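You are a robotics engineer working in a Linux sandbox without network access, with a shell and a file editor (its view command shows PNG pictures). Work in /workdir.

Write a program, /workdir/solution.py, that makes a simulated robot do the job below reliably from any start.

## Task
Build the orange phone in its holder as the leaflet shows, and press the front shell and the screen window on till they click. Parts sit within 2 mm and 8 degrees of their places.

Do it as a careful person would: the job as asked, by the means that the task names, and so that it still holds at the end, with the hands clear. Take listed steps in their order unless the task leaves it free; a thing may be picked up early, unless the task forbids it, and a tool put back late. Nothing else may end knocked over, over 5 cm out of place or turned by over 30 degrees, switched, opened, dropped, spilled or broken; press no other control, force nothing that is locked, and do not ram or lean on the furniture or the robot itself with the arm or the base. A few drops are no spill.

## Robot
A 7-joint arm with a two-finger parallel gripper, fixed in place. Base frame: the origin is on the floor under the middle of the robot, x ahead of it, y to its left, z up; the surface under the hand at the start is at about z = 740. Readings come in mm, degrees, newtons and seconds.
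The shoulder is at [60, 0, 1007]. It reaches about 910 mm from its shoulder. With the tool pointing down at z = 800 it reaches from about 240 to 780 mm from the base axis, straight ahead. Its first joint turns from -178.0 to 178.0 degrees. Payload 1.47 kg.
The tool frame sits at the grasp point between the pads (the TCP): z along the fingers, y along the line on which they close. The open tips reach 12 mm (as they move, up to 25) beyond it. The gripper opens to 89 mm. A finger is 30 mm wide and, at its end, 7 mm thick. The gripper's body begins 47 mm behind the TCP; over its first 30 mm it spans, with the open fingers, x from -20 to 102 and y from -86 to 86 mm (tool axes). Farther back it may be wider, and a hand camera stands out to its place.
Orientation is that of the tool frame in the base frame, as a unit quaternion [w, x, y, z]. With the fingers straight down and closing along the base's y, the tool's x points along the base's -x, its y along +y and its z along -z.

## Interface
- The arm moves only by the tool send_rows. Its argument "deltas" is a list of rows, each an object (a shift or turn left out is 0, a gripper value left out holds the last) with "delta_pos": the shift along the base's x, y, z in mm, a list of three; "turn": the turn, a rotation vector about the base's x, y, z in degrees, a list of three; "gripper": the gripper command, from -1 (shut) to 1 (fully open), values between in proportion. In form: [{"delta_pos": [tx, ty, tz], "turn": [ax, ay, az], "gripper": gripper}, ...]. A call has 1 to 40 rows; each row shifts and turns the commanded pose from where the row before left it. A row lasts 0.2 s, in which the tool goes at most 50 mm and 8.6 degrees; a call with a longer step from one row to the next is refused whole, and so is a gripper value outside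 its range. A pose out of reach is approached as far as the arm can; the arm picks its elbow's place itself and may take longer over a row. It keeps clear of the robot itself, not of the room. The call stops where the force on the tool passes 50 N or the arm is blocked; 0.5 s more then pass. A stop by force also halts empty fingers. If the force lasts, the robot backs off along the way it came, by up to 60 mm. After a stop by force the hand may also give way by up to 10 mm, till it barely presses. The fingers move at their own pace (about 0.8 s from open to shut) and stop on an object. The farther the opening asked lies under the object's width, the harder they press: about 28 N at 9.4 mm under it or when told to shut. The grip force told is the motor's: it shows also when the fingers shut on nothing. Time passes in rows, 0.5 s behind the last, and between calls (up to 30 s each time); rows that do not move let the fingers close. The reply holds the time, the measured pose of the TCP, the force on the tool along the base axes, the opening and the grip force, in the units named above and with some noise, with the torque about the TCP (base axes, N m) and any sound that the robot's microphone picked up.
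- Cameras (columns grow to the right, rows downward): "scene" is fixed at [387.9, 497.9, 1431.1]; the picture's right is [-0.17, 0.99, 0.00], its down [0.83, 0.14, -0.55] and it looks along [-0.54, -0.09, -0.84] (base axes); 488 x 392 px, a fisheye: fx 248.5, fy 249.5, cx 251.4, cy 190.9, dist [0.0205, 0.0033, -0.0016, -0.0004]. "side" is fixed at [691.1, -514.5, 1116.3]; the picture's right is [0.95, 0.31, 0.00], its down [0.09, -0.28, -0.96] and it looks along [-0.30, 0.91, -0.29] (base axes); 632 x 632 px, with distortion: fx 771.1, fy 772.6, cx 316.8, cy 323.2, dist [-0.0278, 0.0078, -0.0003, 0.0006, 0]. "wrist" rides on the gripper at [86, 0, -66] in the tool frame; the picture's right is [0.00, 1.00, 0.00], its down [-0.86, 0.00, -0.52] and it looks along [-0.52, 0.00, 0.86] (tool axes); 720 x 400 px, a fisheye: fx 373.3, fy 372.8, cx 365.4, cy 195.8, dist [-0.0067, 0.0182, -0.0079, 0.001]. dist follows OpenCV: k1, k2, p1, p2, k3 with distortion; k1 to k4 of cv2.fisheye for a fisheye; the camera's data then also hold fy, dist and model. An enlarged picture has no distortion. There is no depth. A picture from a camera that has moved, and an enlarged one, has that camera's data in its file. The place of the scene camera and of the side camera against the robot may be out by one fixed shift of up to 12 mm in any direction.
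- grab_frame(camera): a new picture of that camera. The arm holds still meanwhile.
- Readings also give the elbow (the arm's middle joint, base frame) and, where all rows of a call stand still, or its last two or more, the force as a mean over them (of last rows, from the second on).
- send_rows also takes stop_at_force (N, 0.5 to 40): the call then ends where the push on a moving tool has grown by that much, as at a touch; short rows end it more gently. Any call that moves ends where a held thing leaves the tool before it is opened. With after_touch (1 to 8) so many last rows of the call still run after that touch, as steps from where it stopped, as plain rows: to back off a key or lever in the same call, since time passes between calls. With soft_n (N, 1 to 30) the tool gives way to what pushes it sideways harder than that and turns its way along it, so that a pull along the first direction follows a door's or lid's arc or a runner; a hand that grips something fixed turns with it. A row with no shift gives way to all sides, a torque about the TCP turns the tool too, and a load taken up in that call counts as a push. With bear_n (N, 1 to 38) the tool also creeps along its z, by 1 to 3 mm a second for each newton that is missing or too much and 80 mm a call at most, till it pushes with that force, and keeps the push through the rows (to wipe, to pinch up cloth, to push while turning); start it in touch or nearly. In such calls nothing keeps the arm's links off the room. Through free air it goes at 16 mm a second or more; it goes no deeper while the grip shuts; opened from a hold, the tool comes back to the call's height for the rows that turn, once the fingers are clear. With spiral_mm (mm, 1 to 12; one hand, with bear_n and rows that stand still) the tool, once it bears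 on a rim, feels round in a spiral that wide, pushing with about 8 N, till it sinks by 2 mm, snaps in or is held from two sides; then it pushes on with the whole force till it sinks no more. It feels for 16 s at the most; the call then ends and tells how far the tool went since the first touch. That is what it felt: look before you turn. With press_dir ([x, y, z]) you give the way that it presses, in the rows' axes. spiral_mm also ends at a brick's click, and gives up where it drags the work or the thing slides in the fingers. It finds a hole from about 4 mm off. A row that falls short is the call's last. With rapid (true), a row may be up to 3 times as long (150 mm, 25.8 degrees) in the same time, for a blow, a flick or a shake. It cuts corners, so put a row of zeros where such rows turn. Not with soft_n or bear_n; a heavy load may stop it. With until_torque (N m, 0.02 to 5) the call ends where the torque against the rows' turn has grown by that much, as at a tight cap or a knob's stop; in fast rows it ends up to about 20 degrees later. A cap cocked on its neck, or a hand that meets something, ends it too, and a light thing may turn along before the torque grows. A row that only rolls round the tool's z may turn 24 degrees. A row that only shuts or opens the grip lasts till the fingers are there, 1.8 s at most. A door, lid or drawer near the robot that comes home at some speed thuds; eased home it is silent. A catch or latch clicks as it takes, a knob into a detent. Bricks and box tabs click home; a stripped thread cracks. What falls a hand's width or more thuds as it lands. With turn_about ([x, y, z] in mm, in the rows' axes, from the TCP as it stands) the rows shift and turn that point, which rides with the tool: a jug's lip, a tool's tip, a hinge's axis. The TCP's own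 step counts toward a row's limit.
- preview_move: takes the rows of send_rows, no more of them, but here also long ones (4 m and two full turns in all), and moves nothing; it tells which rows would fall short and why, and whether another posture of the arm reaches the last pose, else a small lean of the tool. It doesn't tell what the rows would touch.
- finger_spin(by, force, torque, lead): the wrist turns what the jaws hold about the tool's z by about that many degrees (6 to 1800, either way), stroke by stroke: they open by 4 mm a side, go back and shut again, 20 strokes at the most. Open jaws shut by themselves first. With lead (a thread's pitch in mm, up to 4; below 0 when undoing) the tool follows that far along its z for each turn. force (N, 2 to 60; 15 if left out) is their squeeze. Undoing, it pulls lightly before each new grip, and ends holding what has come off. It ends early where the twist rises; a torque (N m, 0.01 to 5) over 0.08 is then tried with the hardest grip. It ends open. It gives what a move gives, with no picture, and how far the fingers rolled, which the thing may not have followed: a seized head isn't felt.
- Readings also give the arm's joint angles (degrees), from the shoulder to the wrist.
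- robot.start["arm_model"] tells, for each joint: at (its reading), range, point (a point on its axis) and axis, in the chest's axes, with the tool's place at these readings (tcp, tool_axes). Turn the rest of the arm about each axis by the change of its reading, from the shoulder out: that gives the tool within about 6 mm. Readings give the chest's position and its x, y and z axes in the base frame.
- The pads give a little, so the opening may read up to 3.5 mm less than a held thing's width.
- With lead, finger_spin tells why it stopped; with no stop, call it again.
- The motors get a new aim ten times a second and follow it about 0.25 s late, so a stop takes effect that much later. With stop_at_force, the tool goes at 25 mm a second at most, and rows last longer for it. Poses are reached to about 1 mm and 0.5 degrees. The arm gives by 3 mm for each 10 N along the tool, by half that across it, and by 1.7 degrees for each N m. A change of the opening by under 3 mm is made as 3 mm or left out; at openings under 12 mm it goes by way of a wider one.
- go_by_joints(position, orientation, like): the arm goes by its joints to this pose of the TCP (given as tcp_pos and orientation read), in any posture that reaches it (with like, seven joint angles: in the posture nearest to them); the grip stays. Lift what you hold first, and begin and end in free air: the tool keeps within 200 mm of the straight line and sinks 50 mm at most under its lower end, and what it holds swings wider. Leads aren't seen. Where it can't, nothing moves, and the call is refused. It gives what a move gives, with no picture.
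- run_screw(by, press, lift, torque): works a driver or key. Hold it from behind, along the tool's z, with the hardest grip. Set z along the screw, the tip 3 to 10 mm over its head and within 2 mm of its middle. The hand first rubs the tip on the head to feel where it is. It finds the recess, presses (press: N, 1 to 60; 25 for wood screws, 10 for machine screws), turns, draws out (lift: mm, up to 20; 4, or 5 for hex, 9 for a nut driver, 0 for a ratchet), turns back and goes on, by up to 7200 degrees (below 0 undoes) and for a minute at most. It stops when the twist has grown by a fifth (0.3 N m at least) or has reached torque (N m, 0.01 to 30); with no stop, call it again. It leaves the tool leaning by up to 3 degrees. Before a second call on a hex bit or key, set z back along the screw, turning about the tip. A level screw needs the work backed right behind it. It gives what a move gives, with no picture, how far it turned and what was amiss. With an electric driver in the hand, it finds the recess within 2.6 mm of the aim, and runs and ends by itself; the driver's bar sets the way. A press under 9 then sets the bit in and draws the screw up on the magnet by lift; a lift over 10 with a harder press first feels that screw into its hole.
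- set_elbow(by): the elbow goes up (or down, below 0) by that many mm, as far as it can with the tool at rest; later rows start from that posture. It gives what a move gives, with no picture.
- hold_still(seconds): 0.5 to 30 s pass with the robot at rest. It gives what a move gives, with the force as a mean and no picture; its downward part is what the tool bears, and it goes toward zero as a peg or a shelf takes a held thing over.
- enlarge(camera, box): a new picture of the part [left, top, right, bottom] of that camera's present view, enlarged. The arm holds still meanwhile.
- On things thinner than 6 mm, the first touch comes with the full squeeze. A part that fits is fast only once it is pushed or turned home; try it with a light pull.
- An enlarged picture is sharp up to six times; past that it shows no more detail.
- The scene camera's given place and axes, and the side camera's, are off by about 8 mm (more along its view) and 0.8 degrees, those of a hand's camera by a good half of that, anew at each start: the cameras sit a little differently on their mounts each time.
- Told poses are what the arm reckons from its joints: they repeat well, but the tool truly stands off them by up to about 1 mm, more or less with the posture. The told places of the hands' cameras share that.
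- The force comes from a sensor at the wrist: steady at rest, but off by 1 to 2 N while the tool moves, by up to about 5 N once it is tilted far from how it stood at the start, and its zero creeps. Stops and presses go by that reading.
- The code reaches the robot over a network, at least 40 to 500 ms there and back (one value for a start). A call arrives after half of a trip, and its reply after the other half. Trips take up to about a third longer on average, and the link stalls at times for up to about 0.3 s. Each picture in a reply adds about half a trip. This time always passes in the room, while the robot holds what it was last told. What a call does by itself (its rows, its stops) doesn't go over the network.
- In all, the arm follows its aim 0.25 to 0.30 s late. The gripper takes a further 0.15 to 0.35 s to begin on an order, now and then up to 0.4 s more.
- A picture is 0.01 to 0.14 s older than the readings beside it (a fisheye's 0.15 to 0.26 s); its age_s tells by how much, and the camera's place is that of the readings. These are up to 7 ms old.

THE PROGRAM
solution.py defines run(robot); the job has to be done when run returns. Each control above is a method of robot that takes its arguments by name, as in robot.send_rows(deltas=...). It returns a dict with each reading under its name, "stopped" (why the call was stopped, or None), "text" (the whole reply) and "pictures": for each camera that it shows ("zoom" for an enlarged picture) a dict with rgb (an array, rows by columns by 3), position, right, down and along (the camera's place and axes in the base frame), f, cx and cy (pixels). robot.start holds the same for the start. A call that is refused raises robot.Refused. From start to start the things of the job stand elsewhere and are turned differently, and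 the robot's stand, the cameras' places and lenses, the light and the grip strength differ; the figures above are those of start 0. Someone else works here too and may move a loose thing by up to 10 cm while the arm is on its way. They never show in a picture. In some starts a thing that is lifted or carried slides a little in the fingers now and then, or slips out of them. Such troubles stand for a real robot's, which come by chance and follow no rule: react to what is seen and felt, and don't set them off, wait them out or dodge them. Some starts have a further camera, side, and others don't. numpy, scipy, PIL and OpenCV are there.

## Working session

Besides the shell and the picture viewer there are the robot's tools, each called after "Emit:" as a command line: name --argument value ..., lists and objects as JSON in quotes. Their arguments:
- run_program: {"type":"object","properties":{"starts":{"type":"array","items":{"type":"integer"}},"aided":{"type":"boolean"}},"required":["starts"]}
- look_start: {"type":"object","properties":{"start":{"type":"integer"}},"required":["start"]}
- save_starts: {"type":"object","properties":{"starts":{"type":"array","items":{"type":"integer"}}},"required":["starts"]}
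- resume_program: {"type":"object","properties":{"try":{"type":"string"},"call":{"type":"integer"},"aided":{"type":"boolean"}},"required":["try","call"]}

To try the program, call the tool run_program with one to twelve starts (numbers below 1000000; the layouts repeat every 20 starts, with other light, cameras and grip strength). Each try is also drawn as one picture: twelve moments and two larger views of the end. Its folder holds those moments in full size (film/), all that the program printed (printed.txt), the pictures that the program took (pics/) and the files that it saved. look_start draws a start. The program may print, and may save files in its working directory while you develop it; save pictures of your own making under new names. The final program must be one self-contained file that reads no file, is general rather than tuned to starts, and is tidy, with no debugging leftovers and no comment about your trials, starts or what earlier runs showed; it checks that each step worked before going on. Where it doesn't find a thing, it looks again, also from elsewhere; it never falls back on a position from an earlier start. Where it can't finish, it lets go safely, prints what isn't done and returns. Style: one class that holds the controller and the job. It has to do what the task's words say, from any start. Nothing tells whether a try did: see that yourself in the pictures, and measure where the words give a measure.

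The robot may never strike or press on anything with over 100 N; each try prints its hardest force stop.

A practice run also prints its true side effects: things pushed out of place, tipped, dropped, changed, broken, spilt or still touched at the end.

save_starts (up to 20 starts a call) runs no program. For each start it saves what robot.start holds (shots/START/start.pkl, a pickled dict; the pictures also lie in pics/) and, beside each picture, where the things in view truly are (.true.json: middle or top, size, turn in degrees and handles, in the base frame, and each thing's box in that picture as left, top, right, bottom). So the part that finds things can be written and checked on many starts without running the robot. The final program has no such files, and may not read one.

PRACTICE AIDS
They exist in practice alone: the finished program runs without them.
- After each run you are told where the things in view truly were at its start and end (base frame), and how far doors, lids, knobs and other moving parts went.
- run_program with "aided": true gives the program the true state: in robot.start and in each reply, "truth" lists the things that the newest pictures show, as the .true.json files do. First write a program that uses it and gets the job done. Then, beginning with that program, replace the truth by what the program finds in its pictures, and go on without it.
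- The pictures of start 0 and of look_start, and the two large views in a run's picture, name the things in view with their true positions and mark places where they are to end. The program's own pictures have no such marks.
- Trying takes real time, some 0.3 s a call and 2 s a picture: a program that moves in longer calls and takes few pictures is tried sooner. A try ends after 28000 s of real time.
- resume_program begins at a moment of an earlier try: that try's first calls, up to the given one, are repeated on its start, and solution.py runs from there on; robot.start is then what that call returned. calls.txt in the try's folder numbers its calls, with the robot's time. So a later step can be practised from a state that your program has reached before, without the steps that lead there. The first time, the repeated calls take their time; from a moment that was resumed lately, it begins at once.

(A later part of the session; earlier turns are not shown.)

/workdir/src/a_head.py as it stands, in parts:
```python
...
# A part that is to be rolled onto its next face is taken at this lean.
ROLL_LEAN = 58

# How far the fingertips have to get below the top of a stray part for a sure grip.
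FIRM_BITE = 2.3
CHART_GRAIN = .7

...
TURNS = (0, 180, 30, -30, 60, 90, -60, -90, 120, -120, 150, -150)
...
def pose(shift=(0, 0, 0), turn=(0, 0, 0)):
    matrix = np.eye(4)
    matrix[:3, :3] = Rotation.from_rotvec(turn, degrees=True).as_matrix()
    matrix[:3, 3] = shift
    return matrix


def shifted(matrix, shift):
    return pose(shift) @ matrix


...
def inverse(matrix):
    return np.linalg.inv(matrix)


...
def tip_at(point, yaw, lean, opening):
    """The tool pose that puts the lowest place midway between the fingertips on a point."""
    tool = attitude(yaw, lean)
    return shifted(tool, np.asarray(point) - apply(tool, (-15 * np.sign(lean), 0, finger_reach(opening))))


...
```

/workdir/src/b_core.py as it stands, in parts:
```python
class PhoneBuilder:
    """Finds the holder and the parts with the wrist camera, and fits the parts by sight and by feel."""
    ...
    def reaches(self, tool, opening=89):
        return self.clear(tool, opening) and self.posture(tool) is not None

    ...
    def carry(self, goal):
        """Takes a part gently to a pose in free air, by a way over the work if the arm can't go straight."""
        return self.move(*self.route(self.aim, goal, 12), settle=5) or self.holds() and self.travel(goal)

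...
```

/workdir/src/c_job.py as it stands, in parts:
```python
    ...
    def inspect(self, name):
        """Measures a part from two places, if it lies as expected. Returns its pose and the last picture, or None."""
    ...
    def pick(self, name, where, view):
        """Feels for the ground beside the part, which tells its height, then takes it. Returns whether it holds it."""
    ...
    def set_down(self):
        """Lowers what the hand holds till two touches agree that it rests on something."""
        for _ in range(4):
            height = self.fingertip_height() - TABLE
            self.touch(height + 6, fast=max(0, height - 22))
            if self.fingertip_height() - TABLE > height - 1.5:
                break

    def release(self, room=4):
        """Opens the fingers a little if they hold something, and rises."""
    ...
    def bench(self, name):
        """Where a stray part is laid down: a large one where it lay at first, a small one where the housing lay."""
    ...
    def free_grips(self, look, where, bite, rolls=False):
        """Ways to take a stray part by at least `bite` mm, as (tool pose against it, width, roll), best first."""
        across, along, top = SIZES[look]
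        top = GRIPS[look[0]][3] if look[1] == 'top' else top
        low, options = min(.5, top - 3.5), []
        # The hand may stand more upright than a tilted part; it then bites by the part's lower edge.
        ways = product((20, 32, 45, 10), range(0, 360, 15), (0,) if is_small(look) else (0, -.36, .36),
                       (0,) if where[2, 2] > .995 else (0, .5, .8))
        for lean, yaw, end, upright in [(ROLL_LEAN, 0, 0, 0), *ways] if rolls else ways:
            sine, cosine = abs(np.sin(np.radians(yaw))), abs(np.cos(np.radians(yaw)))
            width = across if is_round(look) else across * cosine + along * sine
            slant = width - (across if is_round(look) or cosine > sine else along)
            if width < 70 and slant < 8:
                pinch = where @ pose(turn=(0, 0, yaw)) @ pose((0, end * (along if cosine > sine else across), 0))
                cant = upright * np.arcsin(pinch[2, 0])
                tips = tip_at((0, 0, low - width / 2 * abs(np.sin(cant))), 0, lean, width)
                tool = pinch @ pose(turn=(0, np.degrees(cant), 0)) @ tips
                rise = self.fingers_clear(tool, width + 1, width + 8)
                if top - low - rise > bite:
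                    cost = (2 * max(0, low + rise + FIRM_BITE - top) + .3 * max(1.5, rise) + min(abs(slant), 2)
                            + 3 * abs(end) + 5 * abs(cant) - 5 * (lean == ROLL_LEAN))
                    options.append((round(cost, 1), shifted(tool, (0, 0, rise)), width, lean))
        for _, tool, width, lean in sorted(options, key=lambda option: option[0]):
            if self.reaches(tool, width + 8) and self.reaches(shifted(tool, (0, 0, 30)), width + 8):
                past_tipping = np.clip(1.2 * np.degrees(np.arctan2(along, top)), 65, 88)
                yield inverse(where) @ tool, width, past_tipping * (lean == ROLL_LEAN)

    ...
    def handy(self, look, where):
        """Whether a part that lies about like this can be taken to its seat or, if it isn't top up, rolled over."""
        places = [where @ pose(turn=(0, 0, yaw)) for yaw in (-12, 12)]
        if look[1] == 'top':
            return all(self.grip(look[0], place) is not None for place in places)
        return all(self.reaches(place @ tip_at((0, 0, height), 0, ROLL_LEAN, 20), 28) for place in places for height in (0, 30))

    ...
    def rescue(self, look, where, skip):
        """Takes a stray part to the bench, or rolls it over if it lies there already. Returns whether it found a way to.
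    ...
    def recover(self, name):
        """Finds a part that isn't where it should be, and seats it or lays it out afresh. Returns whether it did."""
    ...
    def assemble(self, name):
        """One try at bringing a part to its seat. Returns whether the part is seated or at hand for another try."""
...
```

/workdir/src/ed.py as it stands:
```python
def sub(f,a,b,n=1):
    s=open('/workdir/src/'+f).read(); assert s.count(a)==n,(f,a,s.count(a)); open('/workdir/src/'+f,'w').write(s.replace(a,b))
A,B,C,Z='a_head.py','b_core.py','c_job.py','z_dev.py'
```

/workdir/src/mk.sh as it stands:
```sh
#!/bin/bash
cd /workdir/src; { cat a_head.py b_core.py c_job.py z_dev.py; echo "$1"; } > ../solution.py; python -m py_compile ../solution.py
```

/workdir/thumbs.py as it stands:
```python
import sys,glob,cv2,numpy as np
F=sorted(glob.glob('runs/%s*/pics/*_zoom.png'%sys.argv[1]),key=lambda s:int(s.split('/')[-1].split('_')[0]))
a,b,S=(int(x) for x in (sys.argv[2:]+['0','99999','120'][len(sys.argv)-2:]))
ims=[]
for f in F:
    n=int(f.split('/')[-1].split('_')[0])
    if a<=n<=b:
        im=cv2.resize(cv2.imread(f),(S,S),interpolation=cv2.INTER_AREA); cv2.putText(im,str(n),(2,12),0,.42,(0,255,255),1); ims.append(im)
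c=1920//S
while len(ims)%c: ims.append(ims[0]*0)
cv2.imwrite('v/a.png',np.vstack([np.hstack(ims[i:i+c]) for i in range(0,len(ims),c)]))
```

```bash
cd /workdir/src; cat > /tmp/e.py <<'EOF'
from ed import *
sub(A, """ROLL_LEAN = 58
""", """ROLL_LEAN = 58

# On their flange, the call keys stand only if they are set down gently; so they are held off their middle, by this much.
ROLL_OFFSET = {('call keys', 'back'): -5.5}
""")
sub(C, """                tips = tip_at((0, 0, low - width / 2 * abs(np.sin(cant))), 0, lean, width)
""", """                offset = ROLL_OFFSET.get(look, 0) * (lean == ROLL_LEAN)
                tips = tip_at((0, offset, low - width / 2 * abs(np.sin(cant))), 0, lean, width)
""")
EOF
PYTHONPATH=. python /tmp/e.py
cat > z_flip.py <<'EOF'
def flipped(b):
    if not b.assemble('housing'): return
    n='call keys'; b.cur=n; b.n_res=0
    sight=b.inspect(n)
    if not b.pick(n,*sight): return
    del b.loose[n]
    for turn in TURNS:
        w=b.bench(n)@pose(turn=(0,0,turn)); T=w@inverse(b.held)
        if b.handy((n,'back'),w) and b.reaches(T): break
    b.carry(shifted(T,(0,0,25))); b.set_down(); b.release()
    b.rescue((n,'back'),w,0)
    b.rescue((n,'side'),b.loose[n]@pose((0,3,0)),0)
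    b.n_res=0; print('STAGED')
    o=b.rescue
    def res(look,where,skip):
        b.summary.append(look[1])
        if b.n_res>=4: raise SystemError('enough')
        return o(look,where,skip)
    b.rescue=res
    b.summary.append('rec %s'%b.recover(n))
PhoneBuilder.finish=flipped
EOF
./mk.sh "$(cat z_flip.py)"
```

```text
(no output)
```

Emit:
run_program --starts '[1447,1440,1442,1449]' --aided true

```text
start 1447: the program ran to its end; ended at 178 s after 68 calls; force stops 0; side effects: none; picture: runs/070_start1447/film.png
truly, at the start (base frame, mm): rear housing middle [519.0, 396.0, 752.0], turned -44.0 degrees; phone cell middle [773.0, 204.0, 756.0], turned -47.0 degrees; ringer middle [817.0, 162.0, 756.0], turned -47.0 degrees; vibrator motor middle [679.0, 111.0, 756.0], turned -47.0 degrees; rear camera middle [719.0, 67.0, 756.0], turned -47.0 degrees; torch diode middle [642.0, 77.0, 756.0], turned -47.0 degrees; torch diode middle [682.0, 33.0, 756.0], turned -47.0 degrees; earphone connector middle [757.0, 20.0, 756.0], turned -47.0 degrees; aerial strip middle [736.0, 131.0, 756.0], turned -47.0 degrees; charging connector middle [722.0, -12.0, 756.0], turned -47.0 degrees; mouthpiece capsule middle [605.0, 43.0, 756.0], turned -47.0 degrees; main board middle [835.0, 89.0, 754.0], turned -47.0 degrees; phone screen middle [431.0, 305.0, 755.0], turned -44.0 degrees; earpiece middle [646.0, -1.0, 755.0], turned -47.0 degrees; call key strip middle [446.0, 188.0, 757.0], turned -44.0 degrees; number pad middle [378.0, 250.0, 757.0], turned -44.0 degrees
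truly, at the end (base frame, mm): rear housing middle [639.0, 229.0, 756.0], turned -45.0 degrees; phone cell middle [773.0, 204.0, 756.0], turned -47.0 degrees; ringer middle [817.0, 162.0, 756.0], turned -47.0 degrees; vibrator motor middle [679.0, 111.0, 756.0], turned -47.0 degrees; rear camera middle [719.0, 67.0, 756.0], turned -47.0 degrees; torch diode middle [642.0, 77.0, 756.0], turned -47.0 degrees; torch diode middle [682.0, 33.0, 756.0], turned -47.0 degrees; earphone connector middle [757.0, 20.0, 756.0], turned -47.0 degrees; aerial strip middle [736.0, 131.0, 756.0], turned -47.0 degrees; charging connector middle [722.0, -12.0, 756.0], turned -47.0 degrees; mouthpiece capsule middle [605.0, 43.0, 756.0], turned -47.0 degrees; main board middle [835.0, 89.0, 754.0], turned -47.0 degrees; phone screen middle [431.0, 305.0, 755.0], turned -44.0 degrees; earpiece middle [646.0, -1.0, 755.0], turned -47.0 degrees; call key strip middle [446.0, 188.0, 757.0], turned -44.0 degrees; number pad middle [378.0, 250.0, 757.0], turned -44.0 degrees
CRASH t
    return self.place(base) @ pose(place)
           ~~~~~~~~~~^^^^^^
  File "solution.py", line 1074, in place
    return self.holder if name == 'holder' else self.seat(name) @ self.fitted[name]
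                                                                  ~~~~~~~~~~~^^^^^^
KeyError: 'board'
 | fitted 1

start 1440: the program ran to its end; ended at 167 s after 70 calls; force stops 0; side effects: none; picture: runs/070_start1440/film.png
truly, at the start (base frame, mm): rear housing middle [343.0, 436.0, 752.0], turned -47.0 degrees; phone cell middle [580.0, 249.0, 756.0], turned -44.0 degrees; ringer middle [626.0, 210.0, 756.0], turned -44.0 degrees; vibrator motor middle [491.0, 152.0, 756.0], turned -44.0 degrees; rear camera middle [534.0, 110.0, 756.0], turned -44.0 degrees; torch diode middle [456.0, 117.0, 756.0], turned -44.0 degrees; torch diode middle [499.0, 75.0, 756.0], turned -44.0 degrees; earphone connector middle [574.0, 66.0, 756.0], turned -44.0 degrees; aerial strip middle [547.0, 176.0, 756.0], turned -44.0 degrees; charging connector middle [540.0, 31.0, 756.0], turned -44.0 degrees; mouthpiece capsule middle [421.0, 81.0, 756.0], turned -44.0 degrees; main board middle [648.0, 138.0, 754.0], turned -44.0 degrees; phone screen middle [251.0, 350.0, 755.0], turned -47.0 degrees; earpiece middle [464.0, 39.0, 755.0], turned -44.0 degrees; call key strip middle [261.0, 232.0, 757.0], turned -47.0 degrees; number pad middle [195.0, 297.0, 757.0], turned -47.0 degrees
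truly, at the end (base frame, mm): rear housing middle [463.0, 265.0, 756.0], turned -45.0 degrees; phone cell middle [580.0, 249.0, 756.0], turned -44.0 degrees; ringer middle [626.0, 210.0, 756.0], turned -44.0 degrees; vibrator motor middle [491.0, 152.0, 756.0], turned -44.0 degrees; rear camera middle [534.0, 110.0, 756.0], turned -44.0 degrees; torch diode middle [456.0, 117.0, 756.0], turned -44.0 degrees; torch diode middle [499.0, 75.0, 756.0], turned -44.0 degrees; earphone connector middle [574.0, 66.0, 756.0], turned -44.0 degrees; aerial strip middle [547.0, 176.0, 756.0], turned -44.0 degrees; charging connector middle [540.0, 31.0, 756.0], turned -44.0 degrees; mouthpiece capsule middle [421.0, 81.0, 756.0], turned -44.0 degrees; main board middle [648.0, 138.0, 754.0], turned -44.0 degrees; phone screen middle [251.0, 350.0, 755.0], turned -47.0 degrees; earpiece middle [464.0, 39.0, 755.0], turned -44.0 degrees; call key strip middle [261.0, 232.0, 757.0], turned -47.0 degrees; number pad middle [195.0, 297.0, 757.0], turned -47.0 degrees
CRASH t
    return self.place(base) @ pose(place)
           ~~~~~~~~~~^^^^^^
  File "solution.py", line 1074, in place
    return self.holder if name == 'holder' else self.seat(name) @ self.fitted[name]
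                                                                  ~~~~~~~~~~~^^^^^^
KeyError: 'board'
 | fitted 1

start 1442: the program ran to its end; ended at 181 s after 73 calls; force stops 0; side effects: none; picture: runs/070_start1442/film.png
truly, at the start (base frame, mm): rear housing middle [361.0, 400.0, 752.0], turned -30.0 degrees; phone cell middle [623.0, 213.0, 756.0], turned -42.0 degrees; ringer middle [670.0, 176.0, 756.0], turned -42.0 degrees; vibrator motor middle [537.0, 113.0, 756.0], turned -42.0 degrees; rear camera middle [581.0, 73.0, 756.0], turned -42.0 degrees; torch diode middle [503.0, 76.0, 756.0], turned -42.0 degrees; torch diode middle [547.0, 36.0, 756.0], turned -42.0 degrees; earphone connector middle [622.0, 29.0, 756.0], turned -42.0 degrees; aerial strip middle [592.0, 138.0, 756.0], turned -42.0 degrees; charging connector middle [590.0, -6.0, 756.0], turned -42.0 degrees; mouthpiece capsule middle [469.0, 39.0, 756.0], turned -42.0 degrees; main board middle [694.0, 105.0, 754.0], turned -42.0 degrees; phone screen middle [296.0, 307.0, 755.0], turned -41.0 degrees; earpiece middle [513.0, -1.0, 755.0], turned -42.0 degrees; call key strip middle [317.0, 190.0, 757.0], turned -41.0 degrees; number pad middle [245.0, 248.0, 757.0], turned -41.0 degrees
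truly, at the end (base frame, mm): rear housing middle [498.0, 229.0, 756.0], turned -45.0 degrees; phone cell middle [623.0, 213.0, 756.0], turned -42.0 degrees; ringer middle [670.0, 176.0, 756.0], turned -42.0 degrees; vibrator motor middle [537.0, 113.0, 756.0], turned -42.0 degrees; rear camera middle [581.0, 73.0, 756.0], turned -42.0 degrees; torch diode middle [503.0, 76.0, 756.0], turned -42.0 degrees; torch diode middle [547.0, 36.0, 756.0], turned -42.0 degrees; earphone connector middle [622.0, 29.0, 756.0], turned -42.0 degrees; aerial strip middle [592.0, 138.0, 756.0], turned -42.0 degrees; charging connector middle [590.0, -6.0, 756.0], turned -42.0 degrees; mouthpiece capsule middle [469.0, 39.0, 756.0], turned -42.0 degrees; main board middle [694.0, 105.0, 754.0], turned -42.0 degrees; phone screen middle [296.0, 307.0, 755.0], turned -41.0 degrees; earpiece middle [513.0, -1.0, 755.0], turned -42.0 degrees; call key strip middle [317.0, 190.0, 757.0], turned -41.0 degrees; number pad middle [245.0, 248.0, 757.0], turned -41.0 degrees
CRASH t
    return self.place(base) @ pose(place)
           ~~~~~~~~~~^^^^^^
  File "solution.py", line 1074, in place
    return self.holder if name == 'holder' else self.seat(name) @ self.fitted[name]
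                                                                  ~~~~~~~~~~~^^^^^^
KeyError: 'board'
 | fitted 1

start 1449: the program ran to its end; ended at 173 s after 72 calls; force stops 0; side effects: none; picture: runs/070_start1449/film.png
truly, at the start (base frame, mm): rear housing middle [421.0, 448.0, 752.0], turned -47.0 degrees; phone cell middle [648.0, 251.0, 756.0], turned -44.0 degrees; ringer middle [694.0, 212.0, 756.0], turned -44.0 degrees; vibrator motor middle [560.0, 153.0, 756.0], turned -44.0 degrees; rear camera middle [603.0, 112.0, 756.0], turned -44.0 degrees; torch diode middle [525.0, 117.0, 756.0], turned -44.0 degrees; torch diode middle [568.0, 76.0, 756.0], turned -44.0 degrees; earphone connector middle [643.0, 67.0, 756.0], turned -44.0 degrees; aerial strip middle [616.0, 177.0, 756.0], turned -44.0 degrees; charging connector middle [610.0, 32.0, 756.0], turned -44.0 degrees; mouthpiece capsule middle [490.0, 81.0, 756.0], turned -44.0 degrees; main board middle [717.0, 140.0, 754.0], turned -44.0 degrees; phone screen middle [329.0, 361.0, 755.0], turned -47.0 degrees; earpiece middle [533.0, 40.0, 755.0], turned -44.0 degrees; call key strip middle [339.0, 244.0, 757.0], turned -47.0 degrees; number pad middle [273.0, 308.0, 757.0], turned -47.0 degrees
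truly, at the end (base frame, mm): rear housing middle [533.0, 265.0, 756.0], turned -45.0 degrees; phone cell middle [648.0, 251.0, 756.0], turned -44.0 degrees; ringer middle [694.0, 212.0, 756.0], turned -44.0 degrees; vibrator motor middle [560.0, 153.0, 756.0], turned -44.0 degrees; rear camera middle [603.0, 112.0, 756.0], turned -44.0 degrees; torch diode middle [525.0, 117.0, 756.0], turned -44.0 degrees; torch diode middle [568.0, 76.0, 756.0], turned -44.0 degrees; earphone connector middle [643.0, 67.0, 756.0], turned -44.0 degrees; aerial strip middle [616.0, 177.0, 756.0], turned -44.0 degrees; charging connector middle [610.0, 32.0, 756.0], turned -44.0 degrees; mouthpiece capsule middle [490.0, 81.0, 756.0], turned -44.0 degrees; main board middle [717.0, 140.0, 754.0], turned -44.0 degrees; phone screen middle [329.0, 361.0, 755.0], turned -47.0 degrees; earpiece middle [533.0, 40.0, 755.0], turned -44.0 degrees; call key strip middle [339.0, 244.0, 757.0], turned -47.0 degrees; number pad middle [273.0, 308.0, 757.0], turned -47.0 degrees
CRASH t
    return self.place(base) @ pose(place)
           ~~~~~~~~~~^^^^^^
  File "solution.py", line 1074, in place
    return self.holder if name == 'holder' else self.seat(name) @ self.fitted[name]
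                                                                  ~~~~~~~~~~~^^^^^^
KeyError: 'board'
 | fitted 1
```

```bash
cd /workdir/src; sed -i "s/^PhoneBuilder.finish=flipped/PhoneBuilder.finish=flipped; STEPS['call keys']=('housing',(0,-14.5,9.5),11)/" z_flip.py; ./mk.sh "$(cat z_flip.py)"
```

```text
(no output)
```

Emit:
run_program --starts '[1447,1440,1442,1449]' --aided true

```text
start 1447: the program ran to its end; ended at 789 s after 246 calls; force stops 0; side effects: none; picture: runs/071_start1447/film.png
truly, at the start (base frame, mm): rear housing middle [519.0, 396.0, 752.0], turned -44.0 degrees; phone cell middle [773.0, 204.0, 756.0], turned -47.0 degrees; ringer middle [817.0, 162.0, 756.0], turned -47.0 degrees; vibrator motor middle [679.0, 111.0, 756.0], turned -47.0 degrees; rear camera middle [719.0, 67.0, 756.0], turned -47.0 degrees; torch diode middle [642.0, 77.0, 756.0], turned -47.0 degrees; torch diode middle [682.0, 33.0, 756.0], turned -47.0 degrees; earphone connector middle [757.0, 20.0, 756.0], turned -47.0 degrees; aerial strip middle [736.0, 131.0, 756.0], turned -47.0 degrees; charging connector middle [722.0, -12.0, 756.0], turned -47.0 degrees; mouthpiece capsule middle [605.0, 43.0, 756.0], turned -47.0 degrees; main board middle [835.0, 89.0, 754.0], turned -47.0 degrees; phone screen middle [431.0, 305.0, 755.0], turned -44.0 degrees; earpiece middle [646.0, -1.0, 755.0], turned -47.0 degrees; call key strip middle [446.0, 188.0, 757.0], turned -44.0 degrees; number pad middle [378.0, 250.0, 757.0], turned -44.0 degrees
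truly, at the end (base frame, mm): rear housing middle [639.0, 229.0, 756.0], turned -45.0 degrees; phone cell middle [773.0, 204.0, 756.0], turned -47.0 degrees; ringer middle [817.0, 162.0, 756.0], turned -47.0 degrees; vibrator motor middle [679.0, 111.0, 756.0], turned -47.0 degrees; rear camera middle [719.0, 67.0, 756.0], turned -47.0 degrees; torch diode middle [642.0, 77.0, 756.0], turned -47.0 degrees; torch diode middle [682.0, 33.0, 756.0], turned -47.0 degrees; earphone connector middle [757.0, 20.0, 756.0], turned -47.0 degrees; aerial strip middle [736.0, 131.0, 756.0], turned -47.0 degrees; charging connector middle [722.0, -12.0, 756.0], turned -47.0 degrees; mouthpiece capsule middle [605.0, 43.0, 756.0], turned -47.0 degrees; main board middle [835.0, 89.0, 754.0], turned -47.0 degrees; phone screen middle [431.0, 305.0, 755.0], turned -44.0 degrees; earpiece middle [646.0, -1.0, 755.0], turned -47.0 degrees; call key strip middle [494.0, 371.0, 750.0], turned 15.0 degrees; number pad middle [378.0, 250.0, 757.0], turned -44.0 degrees
back back back back back CRASH e "solution.py", line 1661, in recover
    if stuck < 6 and self.rescue(look, where, stuck):
                     ~~~~~~~~~~~^^^^^^^^^^^^^^^^^^^^
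  File "solution.py", line 1867, in res
    if b.n_res>=4: raise SystemError('enough')
                   ^^^^^^^^^^^^^^^^^^^^^^^^^^^
SystemError: enough
 | fitted 1

start 1440: the program ran to its end; ended at 768 s after 261 calls; force stops 0; side effects: none; picture: runs/071_start1440/film.png
truly, at the start (base frame, mm): rear housing middle [343.0, 436.0, 752.0], turned -47.0 degrees; phone cell middle [580.0, 249.0, 756.0], turned -44.0 degrees; ringer middle [626.0, 210.0, 756.0], turned -44.0 degrees; vibrator motor middle [491.0, 152.0, 756.0], turned -44.0 degrees; rear camera middle [534.0, 110.0, 756.0], turned -44.0 degrees; torch diode middle [456.0, 117.0, 756.0], turned -44.0 degrees; torch diode middle [499.0, 75.0, 756.0], turned -44.0 degrees; earphone connector middle [574.0, 66.0, 756.0], turned -44.0 degrees; aerial strip middle [547.0, 176.0, 756.0], turned -44.0 degrees; charging connector middle [540.0, 31.0, 756.0], turned -44.0 degrees; mouthpiece capsule middle [421.0, 81.0, 756.0], turned -44.0 degrees; main board middle [648.0, 138.0, 754.0], turned -44.0 degrees; phone screen middle [251.0, 350.0, 755.0], turned -47.0 degrees; earpiece middle [464.0, 39.0, 755.0], turned -44.0 degrees; call key strip middle [261.0, 232.0, 757.0], turned -47.0 degrees; number pad middle [195.0, 297.0, 757.0], turned -47.0 degrees
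truly, at the end (base frame, mm): rear housing middle [462.0, 264.0, 756.0], turned -45.0 degrees; phone cell middle [580.0, 249.0, 756.0], turned -44.0 degrees; ringer middle [626.0, 210.0, 756.0], turned -44.0 degrees; vibrator motor middle [491.0, 152.0, 756.0], turned -44.0 degrees; rear camera middle [534.0, 110.0, 756.0], turned -44.0 degrees; torch diode middle [456.0, 117.0, 756.0], turned -44.0 degrees; torch diode middle [499.0, 75.0, 756.0], turned -44.0 degrees; earphone connector middle [574.0, 66.0, 756.0], turned -44.0 degrees; aerial strip middle [547.0, 176.0, 756.0], turned -44.0 degrees; charging connector middle [540.0, 31.0, 756.0], turned -44.0 degrees; mouthpiece capsule middle [421.0, 81.0, 756.0], turned -44.0 degrees; main board middle [648.0, 138.0, 754.0], turned -44.0 degrees; phone screen middle [252.0, 352.0, 755.0], turned -47.0 degrees; earpiece middle [464.0, 39.0, 755.0], turned -44.0 degrees; call key strip middle [318.0, 413.0, 750.0], turned 45.0 degrees; number pad middle [195.0, 299.0, 757.0], turned -47.0 degrees
noswing noswing back noswing back back noswing back back CRASH e "solution.py", line 1661, in recover
    if stuck < 6 and self.rescue(look, where, stuck):
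                     ~~~~~~~~~~~^^^^^^^^^^^^^^^^^^^^
  File "solution.py", line 1867, in res
    if b.n_res>=4: raise SystemError('enough')
                   ^^^^^^^^^^^^^^^^^^^^^^^^^^^
SystemError: enough
 | fitted 1

start 1442: the program ran to its end; ended at 806 s after 268 calls; force stops 0; side effects: none; picture: runs/071_start1442/film.png
truly, at the start (base frame, mm): rear housing middle [361.0, 400.0, 752.0], turned -30.0 degrees; phone cell middle [623.0, 213.0, 756.0], turned -42.0 degrees; ringer middle [670.0, 176.0, 756.0], turned -42.0 degrees; vibrator motor middle [537.0, 113.0, 756.0], turned -42.0 degrees; rear camera middle [581.0, 73.0, 756.0], turned -42.0 degrees; torch diode middle [503.0, 76.0, 756.0], turned -42.0 degrees; torch diode middle [547.0, 36.0, 756.0], turned -42.0 degrees; earphone connector middle [622.0, 29.0, 756.0], turned -42.0 degrees; aerial strip middle [592.0, 138.0, 756.0], turned -42.0 degrees; charging connector middle [590.0, -6.0, 756.0], turned -42.0 degrees; mouthpiece capsule middle [469.0, 39.0, 756.0], turned -42.0 degrees; main board middle [694.0, 105.0, 754.0], turned -42.0 degrees; phone screen middle [296.0, 307.0, 755.0], turned -41.0 degrees; earpiece middle [513.0, -1.0, 755.0], turned -42.0 degrees; call key strip middle [317.0, 190.0, 757.0], turned -41.0 degrees; number pad middle [245.0, 248.0, 757.0], turned -41.0 degrees
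truly, at the end (base frame, mm): rear housing middle [498.0, 229.0, 756.0], turned -45.0 degrees; phone cell middle [623.0, 213.0, 756.0], turned -42.0 degrees; ringer middle [670.0, 176.0, 756.0], turned -42.0 degrees; vibrator motor middle [537.0, 113.0, 756.0], turned -42.0 degrees; rear camera middle [581.0, 73.0, 756.0], turned -42.0 degrees; torch diode middle [503.0, 76.0, 756.0], turned -42.0 degrees; torch diode middle [547.0, 36.0, 756.0], turned -42.0 degrees; earphone connector middle [622.0, 29.0, 756.0], turned -42.0 degrees; aerial strip middle [592.0, 138.0, 756.0], turned -42.0 degrees; charging connector middle [590.0, -6.0, 756.0], turned -42.0 degrees; mouthpiece capsule middle [469.0, 39.0, 756.0], turned -42.0 degrees; main board middle [694.0, 105.0, 754.0], turned -42.0 degrees; phone screen middle [296.0, 307.0, 755.0], turned -41.0 degrees; earpiece middle [513.0, -1.0, 755.0], turned -42.0 degrees; call key strip middle [336.0, 375.0, 750.0], turned 45.0 degrees; number pad middle [245.0, 249.0, 757.0], turned -41.0 degrees
noswing back noswing back back noswing back back CRASH e "solution.py", line 1661, in recover
    if stuck < 6 and self.rescue(look, where, stuck):
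                     ~~~~~~~~~~~^^^^^^^^^^^^^^^^^^^^
  File "solution.py", line 1867, in res
    if b.n_res>=4: raise SystemError('enough')
                   ^^^^^^^^^^^^^^^^^^^^^^^^^^^
SystemError: enough
 | fitted 1

start 1449: the program ran to its end; ended at 755 s after 255 calls; force stops 0; side effects: none; picture: runs/071_start1449/film.png
truly, at the start (base frame, mm): rear housing middle [421.0, 448.0, 752.0], turned -47.0 degrees; phone cell middle [648.0, 251.0, 756.0], turned -44.0 degrees; ringer middle [694.0, 212.0, 756.0], turned -44.0 degrees; vibrator motor middle [560.0, 153.0, 756.0], turned -44.0 degrees; rear camera middle [603.0, 112.0, 756.0], turned -44.0 degrees; torch diode middle [525.0, 117.0, 756.0], turned -44.0 degrees; torch diode middle [568.0, 76.0, 756.0], turned -44.0 degrees; earphone connector middle [643.0, 67.0, 756.0], turned -44.0 degrees; aerial strip middle [616.0, 177.0, 756.0], turned -44.0 degrees; charging connector middle [610.0, 32.0, 756.0], turned -44.0 degrees; mouthpiece capsule middle [490.0, 81.0, 756.0], turned -44.0 degrees; main board middle [717.0, 140.0, 754.0], turned -44.0 degrees; phone screen middle [329.0, 361.0, 755.0], turned -47.0 degrees; earpiece middle [533.0, 40.0, 755.0], turned -44.0 degrees; call key strip middle [339.0, 244.0, 757.0], turned -47.0 degrees; number pad middle [273.0, 308.0, 757.0], turned -47.0 degrees
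truly, at the end (base frame, mm): rear housing middle [533.0, 265.0, 756.0], turned -45.0 degrees; phone cell middle [648.0, 251.0, 756.0], turned -44.0 degrees; ringer middle [694.0, 212.0, 756.0], turned -44.0 degrees; vibrator motor middle [560.0, 153.0, 756.0], turned -44.0 degrees; rear camera middle [603.0, 112.0, 756.0], turned -44.0 degrees; torch diode middle [525.0, 117.0, 756.0], turned -44.0 degrees; torch diode middle [568.0, 76.0, 756.0], turned -44.0 degrees; earphone connector middle [643.0, 67.0, 756.0], turned -44.0 degrees; aerial strip middle [616.0, 177.0, 756.0], turned -44.0 degrees; charging connector middle [610.0, 32.0, 756.0], turned -44.0 degrees; mouthpiece capsule middle [490.0, 81.0, 756.0], turned -44.0 degrees; main board middle [717.0, 140.0, 754.0], turned -44.0 degrees; phone screen middle [334.0, 366.0, 755.0], turned -47.0 degrees; earpiece middle [533.0, 40.0, 755.0], turned -44.0 degrees; call key strip middle [391.0, 429.0, 750.0], turned 44.0 degrees; number pad middle [278.0, 314.0, 757.0], turned -47.0 degrees
back back back back back CRASH e "solution.py", line 1661, in recover
    if stuck < 6 and self.rescue(look, where, stuck):
                     ~~~~~~~~~~~^^^^^^^^^^^^^^^^^^^^
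  File "solution.py", line 1867, in res
    if b.n_res>=4: raise SystemError('enough')
                   ^^^^^^^^^^^^^^^^^^^^^^^^^^^
SystemError: enough
 | fitted 1
```

```bash
cd /workdir; for s in 1447 1449; do echo == $s; sed -n '/STAGED/,$p' runs/071_start$s/log.txt | grep -v "fit#\|cand\|state" | cut -c1-170 | head -64; done; python thumbs.py 071_start1447 90 300 160
```

```text
== 1447
STAGED
RECOVER call keys
EXAMINE [-202.58 -3.23 -3.72][-0.00 0.00 59.54] 8
      125 send t=366.6 p=[492.7, 376.1, 801.5] F=[0.0, -0.1, 0.2] o=49.9   
      126 send t=367.9 p=[492.1, 375.6, 860.0] F=[-0.2, -0.4, 0.2] o=49.9   
      127 go_b t=369.5 p=[492.9, 375.4, 859.7] F=[-0.2, -0.2, 0.3] o=49.9 [-20, 44, 65, 108, -29, 46, -51]  
      128 send t=374.5 p=[469.6, 340.1, 810.0] F=[-0.2, -0.1, 0.3] o=89.0 [26, 18, 8, 139, -28, -8, 16]  
   TRUE [-212.98 3.87 0.28] yaw 59 tilt 180 [746.0, 753.0]
   recognise 0.49 side [-207.85 1.81 -3.76][-0.00 0.00 59.44]
      130 send t=386.8 p=[469.1, 339.7, 899.2] F=[-0.4, -0.2, 0.3] o=89.0   
      131 go_b t=389.1 p=[469.6, 340.0, 899.4] F=[-0.3, -0.3, 0.1] o=89.0 [-45, 38, 85, 132, -74, 30, 45]  
      132 send t=392.3 p=[500.8, 308.2, 809.7] F=[-0.1, -0.4, 0.6] o=89.0 [-36, 45, 65, 128, -94, 23, 54]  
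   TRUE [-212.98 3.87 0.28] yaw 59 tilt 180 [746.0, 753.0]
   examine ('side', '[-207.49 1.65 -3.72][-0.00 0.00 59.44]')
EXAMINE [-202.58 -3.23 -3.72][-0.00 0.00 59.54] 18
      134 send t=395.8 p=[469.3, 339.8, 810.0] F=[-0.1, -0.3, 0.2] o=89.0 [-32, 44, 66, 130, -97, 25, 62]  
   TRUE [-212.98 3.87 0.28] yaw 59 tilt 180 [746.0, 753.0]
   recognise 1.00 back [-212.91 3.45 -4.70][-0.00 0.00 59.43]
      136 send t=409.9 p=[500.4, 308.1, 809.8] F=[-0.4, 0.0, 0.2] o=89.0 [-36, 44, 65, 128, -94, 22, 54]  
   TRUE [-212.98 3.87 0.28] yaw 59 tilt 180 [746.0, 753.0]
   examine ('back', '[-212.91 3.45 -3.72][-0.00 0.00 59.43]')
RESCUE ('call keys', 'back') [-212.91 3.45 -3.72][-0.00 0.00 59.43] 0
      138 send t=413.8 p=[559.0, 299.5, 933.4] F=[-0.4, -0.1, 0.1] o=89.0 [-47, 44, 83, 120, -64, 35, 26]  
   TRUE [-212.98 3.87 0.28] yaw 59 tilt 180 [746.0, 753.0]
      140 send t=419.4 p=[467.8, 345.2, 934.1] F=[-0.2, -0.3, 0.0] o=89.0 [-49, 36, 92, 131, -66, 32, 41]  
   TRUE [-212.98 3.87 0.28] yaw 59 tilt 180 [746.0, 753.0]
   grips [(0, 58, 80, '0.5'), (0, 20, 0, '0.5'), (-180, 20, 0, '0.5'), (0, 32, 0, '0.5'), (-180, 32, 0, '0.5')]
      142 send t=430.0 p=[496.0, 365.4, 817.0] F=[-0.2, -0.3, 0.0] o=50.9 [-44, 95, 80, 114, -52, 40, -59]  
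      143 send t=431.4 p=[495.6, 365.1, 917.4] F=[-0.2, -0.3, 0.0] o=50.9   
      144 go_b t=433.9 p=[495.4, 365.2, 917.1] F=[-0.5, 0.0, 0.3] o=50.9 [-36, 44, 70, 117, 28, 38, -103]  
      145 send t=437.3 p=[496.3, 365.5, 786.5] F=[-0.2, -0.1, 0.3] o=50.9 [-28, 59, 59, 115, 23, 28, -112]  
      146 send t=444.4 p=[495.9, 365.9, 770.7] F=[-0.2, -0.2, 1.1] o=50.9  T30 
   touch True tip -3.66 proud -20.56
      147 send t=446.6 p=[495.9, 365.6, 771.5] F=[-0.1, -0.3, 0.1] o=50.9   
      148 send t=448.6 p=[495.8, 365.5, 771.5] F=[-0.4, -0.3, 0.0] o=50.9   
      149 send t=450.6 p=[495.8, 365.6, 773.1] F=[-0.1, -0.3, 0.1] o=50.9   
      150 send t=452.7 p=[496.0, 366.0, 772.8] F=[-0.1, -0.3, 0.0] o=50.9   
      151 send t=454.7 p=[496.0, 365.9, 771.4] F=[-0.1, -0.4, -0.2] o=50.9   
      152 send t=456.7 p=[496.0, 365.8, 772.7] F=[-0.3, -0.3, 0.2] o=50.9   
      153 send t=458.7 p=[495.9, 365.9, 771.6] F=[-0.3, -0.3, 0.1] o=50.9   
      154 send t=460.3 p=[495.9, 365.9, 771.7] F=[-0.2, -0.5, 0.1] o=44.2   
      155 send t=463.5 p=[496.0, 365.8, 808.1] F=[-0.1, -0.3, -0.1] o=44.2 [-30, 57, 61, 116, 23, 29, -110]  
      156 send t=471.1 p=[500.0, 348.8, 804.7] F=[-0.3, -0.3, -0.2] o=44.2 [-1, 75, 76, 69, 124, -66, -44]  
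      157 send t=479.9 p=[500.2, 349.0, 775.2] F=[-0.2, -0.2, 1.1] o=44.2   
      158 send t=481.7 p=[500.1, 348.9, 775.2] F=[-0.3, 0.0, 0.8] o=44.2  T5 
   touch True part-seat [-202.47 10.84 -5.60] [-46.80 80.85 -96.69]
      159 send t=483.7 p=[500.1, 348.9, 775.2] F=[-0.2, 0.1, 0.9] o=44.2  T6 
   touch True part-seat [-202.47 10.84 -5.60] [-46.80 80.85 -96.69]
RELEASE call keys
      160 send t=485.1 p=[500.1, 348.9, 775.1] F=[-0.4, -0.3, 0.2] o=49.9   
      161 send t=486.7 p=[499.8, 348.9, 792.8] F=[-0.2, -0.3, 0.0] o=49.9   
EXAMINE [-202.32 -3.35 -3.72][-0.00 -0.00 -119.74] 8
      162 send t=487.7 p=[500.7, 349.2, 801.8] F=[-0.1, 0.0, -0.2] o=49.9   
      163 send t=489.9 p=[499.6, 349.1, 1000.9] F=[-0.2, 0.0, -0.2] o=49.9   
      164 go_b t=495.4 p=[499.8, 349.1, 1001.0] F=[-0.4, 0.0, 0.2] o=49.9 [-34, 38, 82, 101, -21, 62, 126]  
      165 send t=502.0 p=[469.2, 339.5, 810.0] F=[-0.2, -0.1, 0.4] o=89.0 [-32, 44, 67, 130, -97, 26, 62]  
   TRUE [-206.59 -1.05 0.28] yaw -120 tilt 180 [746.0, 753.0]
   recognise 1.00 back [-205.96 -1.18 -4.81][-0.00 -0.00 -120.12]
      167 send t=516.1 p=[500.9, 307.2, 810.2] F=[-0.3, 0.0, 0.0] o=89.0 [-36, 45, 65, 128, -94, 23, 54]  
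   TRUE [-206.59 -1.05 0.28] yaw -120 tilt 180 [746.0, 753.0]
   examine ('back', '[-205.98 -1.01 -3.72][-0.00 -0.00 -120.12]')
RESCUE ('call keys', 'back') [-205.98 -1.01 -3.72][-0.00 -0.00 -120.12] 0
      169 send t=520.0 p=[559.1, 299.7, 934.0] F=[-0.3, -0.1, 0.1] o=89.0 [-47, 45, 84, 120, -65, 36, 27]  
   TRUE [-206.59 -1.05 0.28] yaw -120 tilt 180 [746.0, 753.0]
== 1449
STAGED
RECOVER call keys
EXAMINE [-206.99 12.98 -3.49][0.00 -0.00 -90.31] 8
      131 send t=344.5 p=[400.3, 419.3, 802.5] F=[-0.1, 0.0, 0.7] o=36.0   
      132 send t=350.2 p=[370.4, 399.5, 816.2] F=[0.1, 0.0, 0.7] o=88.3 [-15, 29, 63, 135, -96, 22, 83]  
   TRUE [-180.23 89.62 0.51] yaw -91 tilt 180 [746.0, 753.0]
   recognise 0.05 side [-207.19 12.69 -3.48][0.00 -0.00 -39.82]
   examine None
EXAMINE [-206.99 12.98 -3.49][0.00 -0.00 -90.31] 18
      134 send t=363.5 p=[370.4, 399.5, 816.2] F=[0.3, -0.1, 0.6] o=88.3 [-15, 29, 63, 135, -96, 22, 83]  
   TRUE [-180.23 89.62 0.51] yaw -91 tilt 180 [746.0, 753.0]
   recognise 0.06 side [-206.34 13.68 -3.50][0.00 0.00 -149.36]
   examine None
      136 send t=377.4 p=[371.5, 401.0, 939.8] F=[0.3, -0.2, 0.6] o=88.3 [-49, 25, 103, 136, -61, 30, 54]  
   TRUE [-180.23 89.62 0.51] yaw -91 tilt 180 [746.0, 753.0]
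   arrivals#137 ['[-181.48 88.95]', '[-155.11 -173.37]', '[-210.62 -48.57]', '[-113.28 104.93]', '[-214.16 -135.80]']
EXAMINE [-181.73 88.23 -3.49][0.00 -0.00 -0.00] 3.5
      138 send t=381.4 p=[441.3, 432.8, 816.0] F=[0.1, -0.1, 0.8] o=88.3 [-6, 37, 53, 121, -88, 22, 70]  
   TRUE [-180.23 89.62 0.51] yaw -91 tilt 180 [746.0, 753.0]
   recognise 1.00 back [-182.26 88.36 -5.43][-0.00 -0.00 88.12]
      140 send t=390.7 p=[472.7, 400.6, 816.8] F=[0.2, -0.2, 0.7] o=88.3 [-10, 36, 52, 122, -86, 19, 64]  
   TRUE [-180.23 89.62 0.51] yaw -91 tilt 180 [746.0, 753.0]
   examine ('back', '[-182.25 88.84 -3.49][-0.00 -0.00 88.12]')
RESCUE ('call keys', 'back') [-182.25 88.84 -3.49][-0.00 -0.00 88.12] 0
      142 send t=394.1 p=[457.2, 358.7, 939.7] F=[0.1, -0.2, 0.7] o=88.3 [-49, 25, 91, 132, -54, 25, 36]  
   TRUE [-180.23 89.62 0.51] yaw -91 tilt 180 [746.0, 753.0]
      144 send t=399.2 p=[406.7, 419.2, 939.7] F=[0.3, -0.4, 0.7] o=88.3 [-36, 18, 87, 130, -52, 24, 45]  
   TRUE [-180.23 89.62 0.51] yaw -91 tilt 180 [746.0, 753.0]
   grips [(-90, 32, 0, '0.5'), (-90, 45, 0, '0.5'), (90, 10, 0, '0.5'), (-135, 32, 0, '0.5'), (-135, 45, 0, '0.5')]
      146 send t=403.8 p=[406.7, 419.2, 939.7] F=[0.2, -0.5, 0.6] o=88.3   
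      147 go_b t=405.1 p=[406.2, 419.5, 940.4] F=[0.5, -0.4, 0.6] o=88.3 [-35, 38, 92, 128, -73, 40, 56]  
      148 send t=409.4 p=[467.5, 458.6, 820.8] F=[0.2, -0.2, 0.8] o=22.3 [-9, 49, 63, 114, -93, 35, 68]  
      149 send t=412.0 p=[466.9, 458.2, 790.4] F=[0.2, -0.3, 0.8] o=22.3 [-7, 53, 60, 113, -99, 35, 72]  
      150 send t=418.7 p=[467.8, 458.6, 774.3] F=[0.2, -0.3, 1.1] o=22.3  T30 
   touch True tip -4.35 proud -21.25
      151 send t=420.6 p=[467.7, 458.6, 774.3] F=[0.2, -0.3, 0.9] o=22.3   
      152 send t=422.4 p=[467.6, 458.6, 775.3] F=[0.3, -0.3, 0.7] o=22.3   
      153 send t=424.3 p=[467.7, 458.7, 774.1] F=[0.2, -0.2, 0.6] o=22.3   
      154 send t=426.2 p=[467.7, 458.8, 775.4] F=[0.3, -0.3, 0.6] o=22.3   
      155 send t=428.0 p=[467.7, 458.5, 774.3] F=[0.2, -0.3, 0.7] o=22.3   
      156 send t=429.5 p=[467.7, 458.5, 774.4] F=[0.4, -0.3, 0.6] o=16.1   
      157 send t=432.6 p=[467.8, 458.6, 811.2] F=[0.4, -0.2, 0.5] o=16.1 [-8, 50, 62, 114, -95, 35, 70]  
      158 send t=435.8 p=[394.7, 424.7, 812.6] F=[0.4, -0.3, 0.8] o=16.1 [-16, 42, 67, 129, -100, 32, 80]  
      159 send t=444.5 p=[394.1, 424.8, 779.4] F=[0.2, -0.3, 0.9] o=16.1   
      160 send t=447.7 p=[394.2, 424.9, 774.5] F=[0.2, -0.1, 1.1] o=16.1  T13 
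   touch True part-seat [-209.64 26.13 -12.89] [0.10 -0.15 90.03]
      161 send t=449.6 p=[394.1, 424.9, 774.5] F=[0.1, -0.6, 1.4] o=16.1  T6 
   touch True part-seat [-209.71 26.05 -12.89] [0.10 -0.15 90.03]
RELEASE call keys
      162 send t=450.8 p=[394.1, 424.8, 774.5] F=[0.2, -0.4, 0.7] o=22.1   
      163 send t=452.3 p=[394.2, 424.7, 792.7] F=[0.3, -0.4, 0.6] o=22.1   
EXAMINE [-209.48 12.73 -3.49][-0.00 -0.00 89.77] 8
      164 send t=453.1 p=[394.3, 425.0, 801.4] F=[0.1, -0.4, 0.5] o=22.1   
      165 send t=456.8 p=[367.8, 400.8, 816.2] F=[0.3, -0.3, 0.8] o=88.8 [-21, 36, 70, 135, -99, 29, 82]  
   TRUE [-208.18 13.57 0.51] yaw -89 tilt 180 [746.0, 753.0]
   recognise 1.00 back [-209.98 12.18 -5.24][-0.00 -0.00 89.52]
      167 send t=470.2 p=[399.0, 368.9, 816.4] F=[0.2, -0.1, 0.6] o=88.8 [-27, 35, 69, 136, -99, 24, 77]  
   TRUE [-208.18 13.57 0.51] yaw -89 tilt 180 [746.0, 753.0]
   examine ('back', '[-209.97 12.69 -3.49][-0.00 -0.00 89.52]')
RESCUE ('call keys', 'back') [-209.97 12.69 -3.49][-0.00 -0.00 89.52] 0
      169 send t=473.7 p=[462.2, 363.4, 940.2] F=[0.3, -0.2, 0.5] o=88.8 [-46, 35, 91, 129, -66, 33, 43]  
   TRUE [-208.18 13.57 0.51] yaw -89 tilt 180 [746.0, 753.0]
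      171 send t=479.1 p=[369.9, 402.0, 939.1] F=[0.4, -0.3, 0.5] o=88.8 [-47, 28, 102, 136, -66, 33, 57]  
   TRUE [-208.18 13.57 0.51] yaw -89 tilt 180 [746.0, 753.0]
```

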